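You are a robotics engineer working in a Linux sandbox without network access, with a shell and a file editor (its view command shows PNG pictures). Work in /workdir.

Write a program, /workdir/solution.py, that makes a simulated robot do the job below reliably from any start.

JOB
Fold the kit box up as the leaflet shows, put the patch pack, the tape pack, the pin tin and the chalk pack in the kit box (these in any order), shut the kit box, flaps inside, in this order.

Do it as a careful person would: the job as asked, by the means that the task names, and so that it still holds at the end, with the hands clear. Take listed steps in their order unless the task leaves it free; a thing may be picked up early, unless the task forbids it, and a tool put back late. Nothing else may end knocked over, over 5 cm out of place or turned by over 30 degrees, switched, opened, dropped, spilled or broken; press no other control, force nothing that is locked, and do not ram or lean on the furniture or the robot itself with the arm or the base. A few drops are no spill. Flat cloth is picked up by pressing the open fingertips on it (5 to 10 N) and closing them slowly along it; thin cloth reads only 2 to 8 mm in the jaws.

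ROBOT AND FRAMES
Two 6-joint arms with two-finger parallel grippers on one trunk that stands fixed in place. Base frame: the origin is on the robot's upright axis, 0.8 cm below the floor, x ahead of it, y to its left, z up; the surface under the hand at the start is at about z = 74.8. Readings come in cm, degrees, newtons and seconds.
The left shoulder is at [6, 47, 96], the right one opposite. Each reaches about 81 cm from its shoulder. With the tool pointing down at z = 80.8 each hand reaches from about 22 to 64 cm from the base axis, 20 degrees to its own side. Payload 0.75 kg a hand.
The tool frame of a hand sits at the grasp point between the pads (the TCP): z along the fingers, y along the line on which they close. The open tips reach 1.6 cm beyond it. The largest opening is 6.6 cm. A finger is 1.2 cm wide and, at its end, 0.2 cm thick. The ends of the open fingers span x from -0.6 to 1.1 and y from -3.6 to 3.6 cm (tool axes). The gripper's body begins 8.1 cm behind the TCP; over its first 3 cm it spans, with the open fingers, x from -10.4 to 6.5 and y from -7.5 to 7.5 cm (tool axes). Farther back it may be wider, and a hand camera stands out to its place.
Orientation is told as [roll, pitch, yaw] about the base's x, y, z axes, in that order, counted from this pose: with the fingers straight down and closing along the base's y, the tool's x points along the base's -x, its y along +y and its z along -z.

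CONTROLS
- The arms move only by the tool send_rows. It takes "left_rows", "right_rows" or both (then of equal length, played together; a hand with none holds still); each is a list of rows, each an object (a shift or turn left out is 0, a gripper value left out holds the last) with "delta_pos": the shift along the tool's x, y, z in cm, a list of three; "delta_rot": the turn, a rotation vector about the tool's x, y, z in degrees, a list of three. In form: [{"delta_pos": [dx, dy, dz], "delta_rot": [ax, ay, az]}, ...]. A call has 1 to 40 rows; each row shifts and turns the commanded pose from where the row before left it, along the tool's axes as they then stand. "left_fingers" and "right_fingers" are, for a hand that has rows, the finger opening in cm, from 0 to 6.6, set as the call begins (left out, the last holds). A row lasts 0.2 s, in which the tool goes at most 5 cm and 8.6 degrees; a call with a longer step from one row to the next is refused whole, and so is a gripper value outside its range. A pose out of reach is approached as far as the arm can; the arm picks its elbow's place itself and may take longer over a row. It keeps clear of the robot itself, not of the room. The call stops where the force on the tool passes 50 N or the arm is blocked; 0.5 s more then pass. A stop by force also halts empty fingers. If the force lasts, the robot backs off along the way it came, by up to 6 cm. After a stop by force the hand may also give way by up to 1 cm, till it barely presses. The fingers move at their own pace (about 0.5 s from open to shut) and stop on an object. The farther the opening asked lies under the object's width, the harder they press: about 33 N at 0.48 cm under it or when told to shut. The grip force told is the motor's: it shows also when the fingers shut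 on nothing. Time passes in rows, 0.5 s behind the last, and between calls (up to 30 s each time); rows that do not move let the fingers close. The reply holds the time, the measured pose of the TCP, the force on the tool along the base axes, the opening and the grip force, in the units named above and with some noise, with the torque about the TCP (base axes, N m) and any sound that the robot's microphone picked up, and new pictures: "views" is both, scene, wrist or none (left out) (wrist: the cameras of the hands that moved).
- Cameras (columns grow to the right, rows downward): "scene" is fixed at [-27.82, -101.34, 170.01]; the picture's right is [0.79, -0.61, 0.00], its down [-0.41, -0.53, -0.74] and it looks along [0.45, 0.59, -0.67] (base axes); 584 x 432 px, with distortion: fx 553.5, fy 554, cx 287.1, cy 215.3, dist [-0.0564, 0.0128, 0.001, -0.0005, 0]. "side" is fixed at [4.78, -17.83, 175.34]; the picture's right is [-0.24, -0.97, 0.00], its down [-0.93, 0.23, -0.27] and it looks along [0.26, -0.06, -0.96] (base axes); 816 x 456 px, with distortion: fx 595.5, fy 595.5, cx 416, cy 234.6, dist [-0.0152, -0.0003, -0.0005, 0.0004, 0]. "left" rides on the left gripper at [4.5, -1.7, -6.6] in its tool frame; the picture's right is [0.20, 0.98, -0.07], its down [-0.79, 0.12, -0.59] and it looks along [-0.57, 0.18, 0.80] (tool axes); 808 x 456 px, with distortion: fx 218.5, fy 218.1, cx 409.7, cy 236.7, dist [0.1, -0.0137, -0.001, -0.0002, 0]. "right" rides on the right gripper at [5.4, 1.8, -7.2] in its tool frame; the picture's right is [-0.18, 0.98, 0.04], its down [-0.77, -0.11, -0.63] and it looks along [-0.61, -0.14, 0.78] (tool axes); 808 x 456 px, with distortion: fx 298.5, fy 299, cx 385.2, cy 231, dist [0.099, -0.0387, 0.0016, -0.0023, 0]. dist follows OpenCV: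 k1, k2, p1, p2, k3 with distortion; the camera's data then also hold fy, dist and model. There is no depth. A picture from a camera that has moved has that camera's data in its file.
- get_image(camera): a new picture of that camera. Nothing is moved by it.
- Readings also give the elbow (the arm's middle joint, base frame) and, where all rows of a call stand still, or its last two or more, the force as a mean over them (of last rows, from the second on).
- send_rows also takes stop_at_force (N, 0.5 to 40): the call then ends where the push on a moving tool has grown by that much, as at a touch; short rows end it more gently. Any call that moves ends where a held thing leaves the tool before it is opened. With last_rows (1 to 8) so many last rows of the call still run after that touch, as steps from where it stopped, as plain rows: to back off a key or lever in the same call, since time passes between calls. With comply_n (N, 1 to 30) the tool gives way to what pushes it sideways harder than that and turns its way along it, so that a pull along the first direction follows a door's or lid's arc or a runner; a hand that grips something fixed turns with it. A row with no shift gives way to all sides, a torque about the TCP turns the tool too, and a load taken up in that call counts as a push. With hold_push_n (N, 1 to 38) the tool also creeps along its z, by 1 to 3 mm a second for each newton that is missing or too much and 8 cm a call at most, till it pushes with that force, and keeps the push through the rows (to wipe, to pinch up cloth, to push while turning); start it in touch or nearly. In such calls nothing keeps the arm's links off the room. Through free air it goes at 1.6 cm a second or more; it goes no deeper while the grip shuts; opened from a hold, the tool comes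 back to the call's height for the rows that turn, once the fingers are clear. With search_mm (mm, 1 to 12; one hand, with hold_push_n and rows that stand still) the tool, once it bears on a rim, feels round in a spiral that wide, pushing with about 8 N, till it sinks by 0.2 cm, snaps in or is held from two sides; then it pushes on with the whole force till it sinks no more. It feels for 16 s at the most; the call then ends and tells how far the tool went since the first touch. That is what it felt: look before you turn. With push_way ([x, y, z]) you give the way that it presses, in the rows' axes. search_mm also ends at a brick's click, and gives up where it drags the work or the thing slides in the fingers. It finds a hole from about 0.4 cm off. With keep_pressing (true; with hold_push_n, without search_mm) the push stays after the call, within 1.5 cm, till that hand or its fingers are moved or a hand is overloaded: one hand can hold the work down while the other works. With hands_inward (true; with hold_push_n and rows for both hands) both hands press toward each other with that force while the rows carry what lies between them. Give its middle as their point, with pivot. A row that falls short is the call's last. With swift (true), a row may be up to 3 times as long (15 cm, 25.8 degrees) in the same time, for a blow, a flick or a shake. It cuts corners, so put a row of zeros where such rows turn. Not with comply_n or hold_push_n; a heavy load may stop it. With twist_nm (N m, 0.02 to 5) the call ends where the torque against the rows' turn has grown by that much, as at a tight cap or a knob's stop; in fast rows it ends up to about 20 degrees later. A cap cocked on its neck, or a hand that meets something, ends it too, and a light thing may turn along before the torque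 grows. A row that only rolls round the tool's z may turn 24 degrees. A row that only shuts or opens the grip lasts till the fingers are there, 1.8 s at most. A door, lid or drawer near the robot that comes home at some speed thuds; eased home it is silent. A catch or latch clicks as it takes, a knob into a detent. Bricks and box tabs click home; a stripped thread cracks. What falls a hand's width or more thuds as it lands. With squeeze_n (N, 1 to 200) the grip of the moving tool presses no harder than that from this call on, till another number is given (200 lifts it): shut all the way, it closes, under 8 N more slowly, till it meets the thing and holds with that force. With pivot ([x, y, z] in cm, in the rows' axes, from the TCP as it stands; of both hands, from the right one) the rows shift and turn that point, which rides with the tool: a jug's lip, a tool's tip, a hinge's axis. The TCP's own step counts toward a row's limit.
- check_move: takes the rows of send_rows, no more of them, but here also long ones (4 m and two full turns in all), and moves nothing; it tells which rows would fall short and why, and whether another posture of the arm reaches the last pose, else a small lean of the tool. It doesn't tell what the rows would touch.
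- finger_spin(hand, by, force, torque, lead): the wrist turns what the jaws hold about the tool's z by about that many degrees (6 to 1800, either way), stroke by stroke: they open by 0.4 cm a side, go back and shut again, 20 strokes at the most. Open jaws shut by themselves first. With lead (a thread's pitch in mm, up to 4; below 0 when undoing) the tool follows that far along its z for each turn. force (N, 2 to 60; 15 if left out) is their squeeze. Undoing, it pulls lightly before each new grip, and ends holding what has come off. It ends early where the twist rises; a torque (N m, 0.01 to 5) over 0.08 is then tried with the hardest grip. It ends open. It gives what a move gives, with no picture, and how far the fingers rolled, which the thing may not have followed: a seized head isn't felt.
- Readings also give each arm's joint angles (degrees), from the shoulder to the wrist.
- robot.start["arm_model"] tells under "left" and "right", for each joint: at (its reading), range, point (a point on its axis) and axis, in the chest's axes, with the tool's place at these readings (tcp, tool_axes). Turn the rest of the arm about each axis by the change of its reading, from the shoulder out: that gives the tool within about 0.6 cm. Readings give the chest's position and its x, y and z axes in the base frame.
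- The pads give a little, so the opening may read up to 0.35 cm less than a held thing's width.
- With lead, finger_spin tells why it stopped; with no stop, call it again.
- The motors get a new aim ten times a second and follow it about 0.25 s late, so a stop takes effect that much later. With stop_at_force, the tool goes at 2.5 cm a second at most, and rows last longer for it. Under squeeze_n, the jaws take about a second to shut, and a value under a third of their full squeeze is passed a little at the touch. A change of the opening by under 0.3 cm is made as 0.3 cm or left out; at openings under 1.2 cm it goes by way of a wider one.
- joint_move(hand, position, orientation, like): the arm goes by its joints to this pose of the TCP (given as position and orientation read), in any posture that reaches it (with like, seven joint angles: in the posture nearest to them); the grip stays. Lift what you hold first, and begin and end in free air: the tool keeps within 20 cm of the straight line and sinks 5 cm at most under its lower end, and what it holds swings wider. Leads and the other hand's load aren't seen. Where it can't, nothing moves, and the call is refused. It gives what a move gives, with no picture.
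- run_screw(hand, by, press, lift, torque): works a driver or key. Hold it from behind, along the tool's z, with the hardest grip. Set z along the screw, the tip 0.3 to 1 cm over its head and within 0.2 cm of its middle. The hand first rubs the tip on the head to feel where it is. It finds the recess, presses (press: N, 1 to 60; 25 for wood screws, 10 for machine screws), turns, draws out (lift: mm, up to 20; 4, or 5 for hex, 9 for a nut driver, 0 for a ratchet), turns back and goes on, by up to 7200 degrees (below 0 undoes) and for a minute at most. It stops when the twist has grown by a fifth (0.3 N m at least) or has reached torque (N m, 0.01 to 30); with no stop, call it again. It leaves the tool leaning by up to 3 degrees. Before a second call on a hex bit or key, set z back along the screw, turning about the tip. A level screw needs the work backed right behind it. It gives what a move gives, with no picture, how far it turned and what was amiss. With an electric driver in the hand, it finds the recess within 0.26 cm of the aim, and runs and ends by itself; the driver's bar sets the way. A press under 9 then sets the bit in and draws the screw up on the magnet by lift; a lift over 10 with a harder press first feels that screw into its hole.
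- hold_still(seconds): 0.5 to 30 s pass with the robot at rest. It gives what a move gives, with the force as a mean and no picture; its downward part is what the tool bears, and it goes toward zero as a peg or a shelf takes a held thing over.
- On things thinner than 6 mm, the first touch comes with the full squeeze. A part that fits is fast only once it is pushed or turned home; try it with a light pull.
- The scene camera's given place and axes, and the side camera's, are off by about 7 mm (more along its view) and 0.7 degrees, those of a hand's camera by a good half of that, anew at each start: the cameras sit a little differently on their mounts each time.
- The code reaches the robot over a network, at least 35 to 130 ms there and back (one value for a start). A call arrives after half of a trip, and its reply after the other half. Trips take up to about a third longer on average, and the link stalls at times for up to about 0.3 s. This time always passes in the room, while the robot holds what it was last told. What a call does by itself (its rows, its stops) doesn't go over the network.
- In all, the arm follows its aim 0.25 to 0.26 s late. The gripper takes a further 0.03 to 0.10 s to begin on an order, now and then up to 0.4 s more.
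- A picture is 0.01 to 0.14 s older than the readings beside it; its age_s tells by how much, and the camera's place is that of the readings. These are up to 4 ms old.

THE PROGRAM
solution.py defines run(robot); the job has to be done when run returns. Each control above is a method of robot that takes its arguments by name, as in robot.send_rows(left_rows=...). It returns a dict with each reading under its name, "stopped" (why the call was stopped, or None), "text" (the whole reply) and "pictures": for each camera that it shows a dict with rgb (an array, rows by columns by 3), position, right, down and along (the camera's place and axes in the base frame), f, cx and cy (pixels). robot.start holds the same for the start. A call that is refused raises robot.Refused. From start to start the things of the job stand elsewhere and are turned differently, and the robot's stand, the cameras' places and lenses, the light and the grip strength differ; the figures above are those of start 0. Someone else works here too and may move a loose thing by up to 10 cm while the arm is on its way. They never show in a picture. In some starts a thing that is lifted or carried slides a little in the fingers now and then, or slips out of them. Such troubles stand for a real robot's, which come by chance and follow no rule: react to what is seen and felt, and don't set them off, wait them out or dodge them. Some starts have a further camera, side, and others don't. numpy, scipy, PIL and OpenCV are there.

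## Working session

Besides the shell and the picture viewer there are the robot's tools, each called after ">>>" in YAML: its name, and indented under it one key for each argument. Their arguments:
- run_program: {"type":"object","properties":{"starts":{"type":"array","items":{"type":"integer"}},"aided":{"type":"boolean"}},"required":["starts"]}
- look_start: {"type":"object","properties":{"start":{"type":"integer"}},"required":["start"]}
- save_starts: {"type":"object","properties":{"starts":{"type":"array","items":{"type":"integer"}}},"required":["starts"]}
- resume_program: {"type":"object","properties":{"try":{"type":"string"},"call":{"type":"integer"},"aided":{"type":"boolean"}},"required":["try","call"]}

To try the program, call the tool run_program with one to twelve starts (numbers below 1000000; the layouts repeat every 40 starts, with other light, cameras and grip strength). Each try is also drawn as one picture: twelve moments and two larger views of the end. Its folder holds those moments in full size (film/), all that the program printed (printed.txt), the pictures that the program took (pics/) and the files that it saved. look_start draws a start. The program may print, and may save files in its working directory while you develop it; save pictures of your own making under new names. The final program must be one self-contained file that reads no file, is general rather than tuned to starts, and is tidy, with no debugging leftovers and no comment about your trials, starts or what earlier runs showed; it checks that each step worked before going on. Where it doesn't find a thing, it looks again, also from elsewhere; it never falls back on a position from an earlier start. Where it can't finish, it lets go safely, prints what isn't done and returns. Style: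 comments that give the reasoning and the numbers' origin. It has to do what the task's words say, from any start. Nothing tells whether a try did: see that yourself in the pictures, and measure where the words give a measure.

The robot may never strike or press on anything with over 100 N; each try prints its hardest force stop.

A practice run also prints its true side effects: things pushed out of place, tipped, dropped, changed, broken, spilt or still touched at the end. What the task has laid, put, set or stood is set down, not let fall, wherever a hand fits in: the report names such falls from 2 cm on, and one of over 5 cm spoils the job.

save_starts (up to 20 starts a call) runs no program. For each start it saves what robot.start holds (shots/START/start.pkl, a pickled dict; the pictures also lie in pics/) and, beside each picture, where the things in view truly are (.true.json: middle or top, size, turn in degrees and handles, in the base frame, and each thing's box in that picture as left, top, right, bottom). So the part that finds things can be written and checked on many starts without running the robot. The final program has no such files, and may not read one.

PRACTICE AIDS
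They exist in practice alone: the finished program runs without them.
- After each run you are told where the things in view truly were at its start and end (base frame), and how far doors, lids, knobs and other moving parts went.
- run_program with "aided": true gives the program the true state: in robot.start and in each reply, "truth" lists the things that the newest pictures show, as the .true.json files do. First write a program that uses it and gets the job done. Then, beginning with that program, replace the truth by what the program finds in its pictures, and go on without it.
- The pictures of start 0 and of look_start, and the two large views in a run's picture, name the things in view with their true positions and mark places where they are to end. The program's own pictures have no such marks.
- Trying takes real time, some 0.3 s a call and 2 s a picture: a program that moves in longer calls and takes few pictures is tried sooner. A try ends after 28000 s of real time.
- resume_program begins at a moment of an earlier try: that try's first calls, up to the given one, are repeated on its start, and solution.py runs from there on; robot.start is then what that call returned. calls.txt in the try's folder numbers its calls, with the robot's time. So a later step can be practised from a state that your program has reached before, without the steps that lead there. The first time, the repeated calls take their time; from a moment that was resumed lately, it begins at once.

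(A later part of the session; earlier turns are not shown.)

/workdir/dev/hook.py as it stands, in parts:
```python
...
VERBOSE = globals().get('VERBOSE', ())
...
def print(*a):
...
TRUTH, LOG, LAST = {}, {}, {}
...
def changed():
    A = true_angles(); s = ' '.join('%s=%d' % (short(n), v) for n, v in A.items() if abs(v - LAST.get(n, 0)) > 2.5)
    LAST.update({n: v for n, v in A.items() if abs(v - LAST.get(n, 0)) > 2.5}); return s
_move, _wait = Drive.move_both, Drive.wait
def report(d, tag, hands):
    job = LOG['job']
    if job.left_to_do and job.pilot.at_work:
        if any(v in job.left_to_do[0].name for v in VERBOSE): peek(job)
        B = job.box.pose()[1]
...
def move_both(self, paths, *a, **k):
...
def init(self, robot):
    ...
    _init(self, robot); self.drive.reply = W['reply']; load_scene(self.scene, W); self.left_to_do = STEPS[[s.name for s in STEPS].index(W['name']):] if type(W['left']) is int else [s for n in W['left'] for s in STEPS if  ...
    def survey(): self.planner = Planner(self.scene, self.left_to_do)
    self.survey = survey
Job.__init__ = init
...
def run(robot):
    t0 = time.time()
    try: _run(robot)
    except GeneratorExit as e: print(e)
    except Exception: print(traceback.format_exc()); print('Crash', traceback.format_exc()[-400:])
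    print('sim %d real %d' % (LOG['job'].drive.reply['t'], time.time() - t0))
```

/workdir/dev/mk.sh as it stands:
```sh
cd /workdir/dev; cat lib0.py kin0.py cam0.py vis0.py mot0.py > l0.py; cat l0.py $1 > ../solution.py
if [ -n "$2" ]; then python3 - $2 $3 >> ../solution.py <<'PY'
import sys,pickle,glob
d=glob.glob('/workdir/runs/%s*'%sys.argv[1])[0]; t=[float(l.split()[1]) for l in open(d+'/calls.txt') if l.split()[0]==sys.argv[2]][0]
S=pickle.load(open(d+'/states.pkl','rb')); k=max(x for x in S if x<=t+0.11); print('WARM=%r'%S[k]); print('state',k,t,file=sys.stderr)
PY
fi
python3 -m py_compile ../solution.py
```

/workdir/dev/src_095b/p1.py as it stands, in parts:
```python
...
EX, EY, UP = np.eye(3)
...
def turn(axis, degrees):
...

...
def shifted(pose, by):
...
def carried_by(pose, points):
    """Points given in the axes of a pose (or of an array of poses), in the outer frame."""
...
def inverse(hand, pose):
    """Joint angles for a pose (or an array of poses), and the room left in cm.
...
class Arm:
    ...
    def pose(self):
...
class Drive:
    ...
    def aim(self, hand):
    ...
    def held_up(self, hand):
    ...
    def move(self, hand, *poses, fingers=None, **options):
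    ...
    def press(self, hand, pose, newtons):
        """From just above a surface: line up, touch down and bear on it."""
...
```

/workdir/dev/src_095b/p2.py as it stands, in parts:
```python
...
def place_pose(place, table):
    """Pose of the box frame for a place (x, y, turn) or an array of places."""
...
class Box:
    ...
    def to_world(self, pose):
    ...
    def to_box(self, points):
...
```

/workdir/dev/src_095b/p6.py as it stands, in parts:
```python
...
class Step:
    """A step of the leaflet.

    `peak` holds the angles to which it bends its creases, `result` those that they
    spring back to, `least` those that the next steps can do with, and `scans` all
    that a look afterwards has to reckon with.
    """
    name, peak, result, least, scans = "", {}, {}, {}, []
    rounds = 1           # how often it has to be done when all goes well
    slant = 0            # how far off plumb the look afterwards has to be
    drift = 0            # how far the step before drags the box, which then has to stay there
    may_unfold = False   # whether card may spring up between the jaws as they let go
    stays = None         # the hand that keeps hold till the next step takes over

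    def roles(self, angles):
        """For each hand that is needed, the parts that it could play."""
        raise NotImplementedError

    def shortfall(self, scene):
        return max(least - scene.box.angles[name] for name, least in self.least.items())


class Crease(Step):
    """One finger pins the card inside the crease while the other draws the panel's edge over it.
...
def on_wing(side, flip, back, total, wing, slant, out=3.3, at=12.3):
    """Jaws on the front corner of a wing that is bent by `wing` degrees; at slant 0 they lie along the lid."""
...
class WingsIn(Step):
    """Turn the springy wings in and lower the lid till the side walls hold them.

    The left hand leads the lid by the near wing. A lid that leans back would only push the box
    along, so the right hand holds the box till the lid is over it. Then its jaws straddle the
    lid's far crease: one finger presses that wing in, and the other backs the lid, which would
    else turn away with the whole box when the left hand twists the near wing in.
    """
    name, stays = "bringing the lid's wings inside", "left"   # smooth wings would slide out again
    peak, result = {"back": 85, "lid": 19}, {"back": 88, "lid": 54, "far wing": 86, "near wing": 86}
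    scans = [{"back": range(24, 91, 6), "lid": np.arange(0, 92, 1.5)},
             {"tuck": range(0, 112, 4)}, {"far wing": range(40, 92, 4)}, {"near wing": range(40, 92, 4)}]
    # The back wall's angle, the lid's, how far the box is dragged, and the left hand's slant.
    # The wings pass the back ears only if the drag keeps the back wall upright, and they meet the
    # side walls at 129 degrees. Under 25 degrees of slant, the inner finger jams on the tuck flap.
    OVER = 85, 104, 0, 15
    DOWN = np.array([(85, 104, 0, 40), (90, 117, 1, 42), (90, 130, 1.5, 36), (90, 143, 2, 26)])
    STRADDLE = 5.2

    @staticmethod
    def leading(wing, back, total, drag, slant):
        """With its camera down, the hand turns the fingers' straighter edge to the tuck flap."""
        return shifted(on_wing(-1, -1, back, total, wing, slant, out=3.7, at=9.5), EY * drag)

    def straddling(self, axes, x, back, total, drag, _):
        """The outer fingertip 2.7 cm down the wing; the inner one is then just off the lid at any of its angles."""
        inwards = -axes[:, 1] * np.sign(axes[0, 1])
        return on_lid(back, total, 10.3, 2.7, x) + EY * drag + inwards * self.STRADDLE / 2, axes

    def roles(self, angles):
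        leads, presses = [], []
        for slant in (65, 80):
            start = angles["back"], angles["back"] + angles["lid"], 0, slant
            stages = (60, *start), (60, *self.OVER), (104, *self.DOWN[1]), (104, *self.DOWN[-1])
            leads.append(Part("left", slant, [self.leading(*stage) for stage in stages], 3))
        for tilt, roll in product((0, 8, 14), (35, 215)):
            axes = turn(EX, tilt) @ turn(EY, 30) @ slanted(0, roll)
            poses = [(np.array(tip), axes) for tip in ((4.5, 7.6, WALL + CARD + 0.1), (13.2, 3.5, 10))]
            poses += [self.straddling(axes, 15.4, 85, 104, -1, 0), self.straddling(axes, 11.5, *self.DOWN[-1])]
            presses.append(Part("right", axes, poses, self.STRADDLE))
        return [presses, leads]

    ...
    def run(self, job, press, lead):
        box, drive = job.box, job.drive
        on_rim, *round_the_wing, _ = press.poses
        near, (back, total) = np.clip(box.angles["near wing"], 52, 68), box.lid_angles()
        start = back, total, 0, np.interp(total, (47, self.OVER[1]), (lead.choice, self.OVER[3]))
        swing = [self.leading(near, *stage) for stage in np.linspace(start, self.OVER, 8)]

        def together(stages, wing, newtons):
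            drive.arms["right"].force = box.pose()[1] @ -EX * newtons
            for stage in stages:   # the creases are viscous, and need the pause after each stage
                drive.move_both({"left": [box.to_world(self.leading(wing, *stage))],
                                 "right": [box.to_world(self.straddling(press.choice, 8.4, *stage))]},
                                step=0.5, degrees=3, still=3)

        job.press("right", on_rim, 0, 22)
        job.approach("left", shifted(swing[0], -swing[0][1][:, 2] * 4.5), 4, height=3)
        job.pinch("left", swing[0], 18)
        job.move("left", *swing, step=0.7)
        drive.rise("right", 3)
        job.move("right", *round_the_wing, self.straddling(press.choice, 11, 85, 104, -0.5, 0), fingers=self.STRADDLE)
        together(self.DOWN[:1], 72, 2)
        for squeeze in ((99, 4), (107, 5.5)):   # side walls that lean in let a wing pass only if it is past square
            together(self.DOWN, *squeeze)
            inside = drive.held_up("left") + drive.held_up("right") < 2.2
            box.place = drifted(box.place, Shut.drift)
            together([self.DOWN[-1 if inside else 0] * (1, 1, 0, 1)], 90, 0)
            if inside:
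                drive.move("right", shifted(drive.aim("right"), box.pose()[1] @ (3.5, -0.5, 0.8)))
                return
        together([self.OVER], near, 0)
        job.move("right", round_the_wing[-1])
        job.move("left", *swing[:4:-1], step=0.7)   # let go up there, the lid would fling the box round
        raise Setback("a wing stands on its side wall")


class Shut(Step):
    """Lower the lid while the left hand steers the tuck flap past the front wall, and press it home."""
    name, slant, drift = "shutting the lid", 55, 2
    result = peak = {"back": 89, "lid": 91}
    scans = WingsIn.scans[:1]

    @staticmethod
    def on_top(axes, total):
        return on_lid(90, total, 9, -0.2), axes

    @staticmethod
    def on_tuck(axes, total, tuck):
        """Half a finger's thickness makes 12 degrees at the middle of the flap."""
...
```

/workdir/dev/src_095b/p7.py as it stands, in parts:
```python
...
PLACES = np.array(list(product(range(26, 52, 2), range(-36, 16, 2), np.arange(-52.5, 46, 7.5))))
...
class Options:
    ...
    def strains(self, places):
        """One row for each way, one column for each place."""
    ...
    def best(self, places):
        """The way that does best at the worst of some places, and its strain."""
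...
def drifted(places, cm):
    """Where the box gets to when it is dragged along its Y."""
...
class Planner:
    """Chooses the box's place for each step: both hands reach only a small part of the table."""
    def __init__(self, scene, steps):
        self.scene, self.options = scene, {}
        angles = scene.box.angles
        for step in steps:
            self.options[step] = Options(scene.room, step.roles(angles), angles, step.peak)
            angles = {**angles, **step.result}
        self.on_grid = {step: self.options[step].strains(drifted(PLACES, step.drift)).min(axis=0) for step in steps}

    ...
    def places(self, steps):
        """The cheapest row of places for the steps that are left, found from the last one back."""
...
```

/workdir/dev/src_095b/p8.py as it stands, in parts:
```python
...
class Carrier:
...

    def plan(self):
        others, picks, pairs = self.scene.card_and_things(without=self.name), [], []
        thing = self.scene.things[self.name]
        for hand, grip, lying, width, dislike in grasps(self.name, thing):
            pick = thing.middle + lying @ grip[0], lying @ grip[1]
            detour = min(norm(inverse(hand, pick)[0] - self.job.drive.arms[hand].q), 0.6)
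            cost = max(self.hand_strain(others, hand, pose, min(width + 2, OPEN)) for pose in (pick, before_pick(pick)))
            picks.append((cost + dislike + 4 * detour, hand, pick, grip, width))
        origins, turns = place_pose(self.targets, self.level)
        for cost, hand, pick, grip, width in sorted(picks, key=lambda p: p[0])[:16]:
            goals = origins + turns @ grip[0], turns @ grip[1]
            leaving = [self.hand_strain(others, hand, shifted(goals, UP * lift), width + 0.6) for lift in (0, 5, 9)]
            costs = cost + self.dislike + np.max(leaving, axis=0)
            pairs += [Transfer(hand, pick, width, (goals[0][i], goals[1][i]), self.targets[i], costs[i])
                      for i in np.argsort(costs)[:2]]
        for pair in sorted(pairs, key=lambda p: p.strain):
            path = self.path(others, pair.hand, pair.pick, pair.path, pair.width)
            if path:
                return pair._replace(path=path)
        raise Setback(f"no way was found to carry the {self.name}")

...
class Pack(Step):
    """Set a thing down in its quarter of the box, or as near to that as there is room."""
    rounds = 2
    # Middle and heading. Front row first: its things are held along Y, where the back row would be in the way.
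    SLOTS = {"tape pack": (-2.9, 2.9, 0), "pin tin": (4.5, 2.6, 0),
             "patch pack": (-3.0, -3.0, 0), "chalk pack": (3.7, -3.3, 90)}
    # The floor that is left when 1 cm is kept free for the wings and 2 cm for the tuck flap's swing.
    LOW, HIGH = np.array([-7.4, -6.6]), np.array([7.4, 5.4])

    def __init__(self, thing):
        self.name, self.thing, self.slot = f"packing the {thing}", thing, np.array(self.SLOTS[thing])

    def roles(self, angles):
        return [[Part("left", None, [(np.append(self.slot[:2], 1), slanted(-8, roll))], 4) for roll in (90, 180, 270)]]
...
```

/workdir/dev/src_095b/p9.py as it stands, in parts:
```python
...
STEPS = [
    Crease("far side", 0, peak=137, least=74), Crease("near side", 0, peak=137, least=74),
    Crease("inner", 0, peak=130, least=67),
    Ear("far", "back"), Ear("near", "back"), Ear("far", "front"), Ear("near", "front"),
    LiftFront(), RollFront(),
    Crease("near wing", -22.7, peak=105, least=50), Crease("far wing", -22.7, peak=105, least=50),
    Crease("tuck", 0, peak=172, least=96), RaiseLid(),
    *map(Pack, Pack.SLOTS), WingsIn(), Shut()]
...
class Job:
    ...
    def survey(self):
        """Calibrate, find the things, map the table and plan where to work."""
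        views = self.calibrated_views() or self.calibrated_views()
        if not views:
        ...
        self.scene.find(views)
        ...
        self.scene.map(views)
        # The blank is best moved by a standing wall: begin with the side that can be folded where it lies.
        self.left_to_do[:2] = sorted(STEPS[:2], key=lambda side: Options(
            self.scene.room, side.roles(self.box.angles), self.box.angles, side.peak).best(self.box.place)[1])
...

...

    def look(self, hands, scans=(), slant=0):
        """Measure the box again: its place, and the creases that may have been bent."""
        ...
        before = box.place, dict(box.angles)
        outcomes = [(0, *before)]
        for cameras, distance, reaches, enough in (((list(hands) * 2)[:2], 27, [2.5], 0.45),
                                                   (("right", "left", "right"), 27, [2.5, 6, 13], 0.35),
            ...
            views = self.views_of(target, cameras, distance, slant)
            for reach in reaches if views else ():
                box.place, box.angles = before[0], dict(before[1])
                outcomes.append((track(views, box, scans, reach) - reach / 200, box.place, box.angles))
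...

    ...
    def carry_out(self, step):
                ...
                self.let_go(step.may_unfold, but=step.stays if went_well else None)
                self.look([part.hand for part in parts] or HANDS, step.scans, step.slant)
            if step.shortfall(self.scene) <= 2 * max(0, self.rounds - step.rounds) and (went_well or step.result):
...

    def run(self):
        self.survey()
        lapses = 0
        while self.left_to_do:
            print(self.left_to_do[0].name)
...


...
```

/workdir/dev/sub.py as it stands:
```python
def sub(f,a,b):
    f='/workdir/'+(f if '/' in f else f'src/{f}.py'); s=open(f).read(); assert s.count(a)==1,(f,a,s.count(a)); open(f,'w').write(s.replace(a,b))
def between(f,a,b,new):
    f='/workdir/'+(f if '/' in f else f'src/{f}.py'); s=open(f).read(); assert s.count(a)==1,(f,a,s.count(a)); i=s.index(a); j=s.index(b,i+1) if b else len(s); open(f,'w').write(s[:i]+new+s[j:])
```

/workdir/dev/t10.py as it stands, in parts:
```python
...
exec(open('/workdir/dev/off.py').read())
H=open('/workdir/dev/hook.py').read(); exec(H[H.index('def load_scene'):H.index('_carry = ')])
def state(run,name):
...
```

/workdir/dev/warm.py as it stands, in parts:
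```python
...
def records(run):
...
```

```bash
cd /workdir; cp -r src dev/src_096; cat > /tmp/e.py <<'E'
exec(open('/workdir/dev/sub.py').read())
between('p6',"    # The back wall's angle, the lid's, how far","    def straddling",'''    # The back wall's angle, the lid's, how far the box is dragged, and the left hand's slant.
    # The wings pass the back ears only if the drag keeps the back wall upright, and they meet the
    # side walls at 129 degrees. The left hand lies as flat as the front wall lets its camera:
    # at a slant under 40 degrees, the tuck flap's corner would bar the inner finger's way in.
    OVER = 85, 104, 0, 65
    DOWN = np.array([OVER, (90, 117, 1, 52), (90, 130, 1.5, 39), (90, 137, 2, 32), (90, 144, 2, 25)])
    STRADDLE = 5.2

    @staticmethod
    def leading(wing, back, total, drag, slant):
        """With its camera down, the hand turns the fingers' straighter edge to the tuck flap."""
        return shifted(on_wing(-1, -1, back, total, wing, slant, out=4.05, at=9.4), EY * drag)

''')
sub('p6',"stages = (60, *start), (60, *self.OVER), (104, *self.DOWN[1]), (104, *self.DOWN[-1])","stages = (60, *start), (60, *self.OVER), (104, *self.OVER), (104, *self.DOWN[-1])")
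between('p6',"        start = back, total, 0, np.interp(total",'        job.press("right", on_rim','''        swing = [self.leading(near, *stage) for stage in np.linspace((back, total, 0, lead.choice), self.OVER, 8)]

        def together(stage, wing, newtons):
            """Whether both hands get there; the creases are viscous, and need the pause."""
            drive.arms["right"].force = box.pose()[1] @ -EX * newtons
            drive.move_both({"left": [box.to_world(self.leading(wing, *stage))],
                             "right": [box.to_world(self.straddling(press.choice, 8.4, *stage))]},
                            step=0.5, degrees=3, still=3)
            return drive.held_up("left") + drive.held_up("right") < 2.2

''')
between('p6',"        together(self.DOWN[:1], 72, 2)",'        job.move("right", round_the_wing[-1])','''        together(self.OVER, 78, 2)
        for squeeze in ((100, 4), (107, 5.5)):   # side walls that lean in let a wing pass only if it is past square
            inside = all(together(stage, *squeeze) for stage in self.DOWN)
            box.place = drifted(box.place, Shut.drift)
            together(self.DOWN[-1 if inside else 0] * (1, 1, 0, 1), 90, 0)
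            if inside:
                drive.move("right", shifted(drive.aim("right"), box.pose()[1] @ (3.5, -0.5, 0.8)))
                return
        together(self.OVER, near, 0)
''')
sub('p9','Crease("tuck", 0, peak=172, least=96)','Crease("tuck", 0, peak=162, least=91)')
sub('p8','''(-2.9, 2.9, 0), "pin tin": (4.5, 2.6, 0),
             "patch pack": (-3.0, -3.0, 0), "chalk pack": (3.7, -3.3, 90)}''','''(-2.9, 2.5, 0), "pin tin": (4.5, 2.1, 0),
             "patch pack": (-3.0, -3.4, 0), "chalk pack": (3.7, -3.8, 90)}''')
# a second prior for the look
sub('p6',"    stays = None         # the hand","    sprung = None        # the angles that the card may spring back to if the step fails\n    stays = None         # the hand")
sub('p6','''    result = peak = {"back": 89, "lid": 91}
    scans = WingsIn.scans[:1]''','''    result = peak = {"back": 89, "lid": 91}
    scans, sprung = WingsIn.scans[:1], WingsIn.sprung''')
sub('p6','''    scans = [{"back": range(24, 91, 6)''','''    sprung = {"back": 45, "lid": 25, "far wing": 68, "near wing": 63}
    scans = [{"back": range(24, 91, 6)''')
sub('p9',"def look(self, hands, scans=(), slant=0):","def look(self, hands, scans=(), slant=0, sprung=None):")
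sub('p9','''        outcomes = [(0, *before)]
''','''        outcomes, guesses = [(0, *before)], [{}, sprung] if sprung else [{}]
''')
sub('p9','''            for reach in reaches if views else ():
                box.place, box.angles = before[0], dict(before[1])''','''            for reach, guess in product(reaches, guesses) if views else ():
                box.place, box.angles = before[0], {**before[1], **guess}''')
sub('p9',"step.scans, step.slant)","step.scans, step.slant, step.sprung)")
# memory
sub('p7','''        self.on_grid = {step: self.options[step].strains(drifted(PLACES, step.drift)).min(axis=0) for step in steps}''','''        batches = np.array_split(PLACES, 8)   # all at once would take too much memory
        self.on_grid = {step: np.hstack([options.strains(drifted(batch, step.drift)).min(axis=0) for batch in batches])
                        for step, options in self.options.items()}''')
sub('p9','''        """Calibrate, find the things, map the table and plan where to work."""''','''        """Calibrate, find the things and map the table."""''')
sub('p9','''        # The blank is best moved by a standing wall: begin with the side that can be folded where it lies.
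''','''
    def plan(self):
        """The blank is best moved by a standing wall: begin with the side that can be folded where it lies."""
''')
sub('p9','''        self.survey()
''','''        self.survey()
        self.plan()
''')
sub('dev/hook.py','''    def survey(): self.planner = Planner(self.scene, self.left_to_do)
    self.survey = survey''','''    def survey(): self.planner = Planner(self.scene, self.left_to_do)
    self.survey = survey; self.plan = lambda: 0''')
sub('dev/hook.py',"    LAST.update({n: v for n, v in A.items() if abs(v - LAST.get(n, 0)) > 2.5}); return s","""    LAST.update({n: v for n, v in A.items() if abs(v - LAST.get(n, 0)) > 2.5})
    job = LOG['job']; b = max((TRUTH[n] for n in ('kit box', 'kit box inside') if n in TRUTH), key=lambda b: b['t'], default=None)
    if b and job.left_to_do and any(v in job.left_to_do[0].name for v in VERBOSE):
        c = np.array(b.get('centre') or b.get('top') or (0, 0, 0)); s += ' B%s y%d t%d' % (job.box.to_box(c), (b['yaw'] - job.box.place[2]) % 360 - 180, b.get('tilt', 0))
        if TRUTH['pin tin']['t'] == b['t']: s += ' tin%.1f' % ((TRUTH['pin tin']['centre'] - c) @ turn(UP, b['yaw'] - 180))[1]
    return s""")
sub('dev/hook.py',"print('sim %d real %d' % (LOG['job'].drive.reply['t'], time.time() - t0))","import resource; print('sim %d real %d MB %d' % (LOG['job'].drive.reply['t'], time.time() - t0, resource.getrusage(0).ru_maxrss / 1024))")
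E
python3 /tmp/e.py; cat dev/t10.py; cat > dev/t34.py <<'E'
__name__='x'; exec(open('/workdir/dev/t10.py').read())
for run in sys.argv[1:]:
    S=state(run,'bringing'); S=S[0] if type(S) is tuple else S
    P=Planner(S,STEPS[-2:]); pl=P.places(STEPS[-2:])[0]; o=P.options[STEPS[-2]]; (r,l),s=o.best(pl); B=place_pose(pl,S.box.table)
    m=lambda p:np.array([inverse(p.hand,(carried_by(B,x[0])[0],B[1]@x[1]))[1] for x in p.poses])
    print(run,pl,round(s,1),l.choice,m(l),m(r),np.round(o.own[1],1),'shut',round(P.options[STEPS[-1]].best(drifted(pl,2))[1],1),flush=True)
for k,d in records(sys.argv[1]):
    if k=='look': print(d['truth'].get('kit box inside')); break
E
timeout 150 python3 dev/t34.py 096_start227 096_start201 096_start219 095_start213 096_start224
```

```text
# best places / strains of steps for logged states: python3 dev/t10.py 'glob' "step substr" ...
exec(open('/workdir/dev/off.py').read())
H=open('/workdir/dev/hook.py').read(); exec(H[H.index('def load_scene'):H.index('_carry = ')])
def state(run,name):
    W=[d for k,d in records(run) if k=='state' and name in d['name']]
    W=W[0] if W else [d for k,d in records(run) if k=='state'][0]
    S=Scene(); load_scene(S,W); return S,W
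if __name__=='__main__':
  for run in sorted(os.path.basename(p) for g in sys.argv[1].split(',') for p in glob.glob('/workdir/runs/'+g)):
    try: S,W=state(run,'far side')
    except IndexError: continue
    A=dict(S.box.angles); out=[]
    for st in STEPS:
        if any(x in st.name for x in sys.argv[2:]):
            O=Options(S.room,st.roles(A),A,st.peak); M=O.strains(PLACES); i=M.min(0).argmin(); way=O.ways[M[:,i].argmin()]
            out.append('%s %.1f@%s n%d %s'%(st.name[:5],M.min(),PLACES[i].round().astype(int).tolist(),(M.min(0)<M.min()+4).sum(),[p.choice for p in way if isinstance(p.choice,tuple)] if 'rais' in st.name else ''))
        A={**A,**st.result}
    print(run[-3:],*out)
096_start227 [ 38.  -4. -45.] 6.0 65 [4.77 1.63 1.94 0.98] [ 3.2   5.01 10.85  6.66] [0. 0.] shut 0.0
096_start201 [ 36.  -8. -45.] 31.6 65 [ 4.84  0.2   0.47 -0.16] [ 4.07  6.01 11.2   7.2 ] [0. 0.] shut 0.1
096_start219 [ 38.  -2. -45.] 11.5 65 [4.23 1.74 2.34 1.12] [ 2.05  4.2  10.26  5.88] [0. 0.] shut 0.0
095_start213 [ 38.  -2. -45.] 15.2 65 [2.2  1.64 2.12 0.86] [ 1.88  4.28 10.11  5.73] [0. 0.] shut 0.0
096_start224 [ 38.  -2. -45.] 12.5 65 [3.02 1.66 2.16 0.91] [ 1.92  4.26 10.14  5.76] [0. 0.] shut 0.0
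{'name': 'kit box inside', 'top': [43.7, -17.8, 75.2], 'size': [14.6, 12.6], 'yaw': 179.0, 't': 300.6}
```

```bash
cd /workdir; ls; wc -l src/p*.py; cat src/mk.sh; cat dev/t34.py
```

```text
__pycache__
dev
pics
runs
shots
solution.py
src
start0
   400 src/p1.py
   142 src/p2.py
   109 src/p3.py
   335 src/p4.py
   157 src/p5.py
   517 src/p6.py
   148 src/p7.py
   223 src/p8.py
   270 src/p9.py
  2301 total
# usage: sh src/mk.sh [hook.py ...]
cd /workdir; cat src/p1.py src/p2.py src/p3.py src/p4.py src/p5.py src/p6.py src/p7.py src/p8.py src/p9.py "$@" > solution.py; python3 -m py_compile solution.py
__name__='x'; exec(open('/workdir/dev/t10.py').read())
for run in sys.argv[1:]:
    S=state(run,'bringing'); S=S[0] if type(S) is tuple else S
    P=Planner(S,STEPS[-2:]); pl=P.places(STEPS[-2:])[0]; o=P.options[STEPS[-2]]; (r,l),s=o.best(pl); B=place_pose(pl,S.box.table)
    m=lambda p:np.array([inverse(p.hand,(carried_by(B,x[0])[0],B[1]@x[1]))[1] for x in p.poses])
    print(run,pl,round(s,1),l.choice,m(l),m(r),np.round(o.own[1],1),'shut',round(P.options[STEPS[-1]].best(drifted(pl,2))[1],1),flush=True)
for k,d in records(sys.argv[1]):
    if k=='look': print(d['truth'].get('kit box inside')); break
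```

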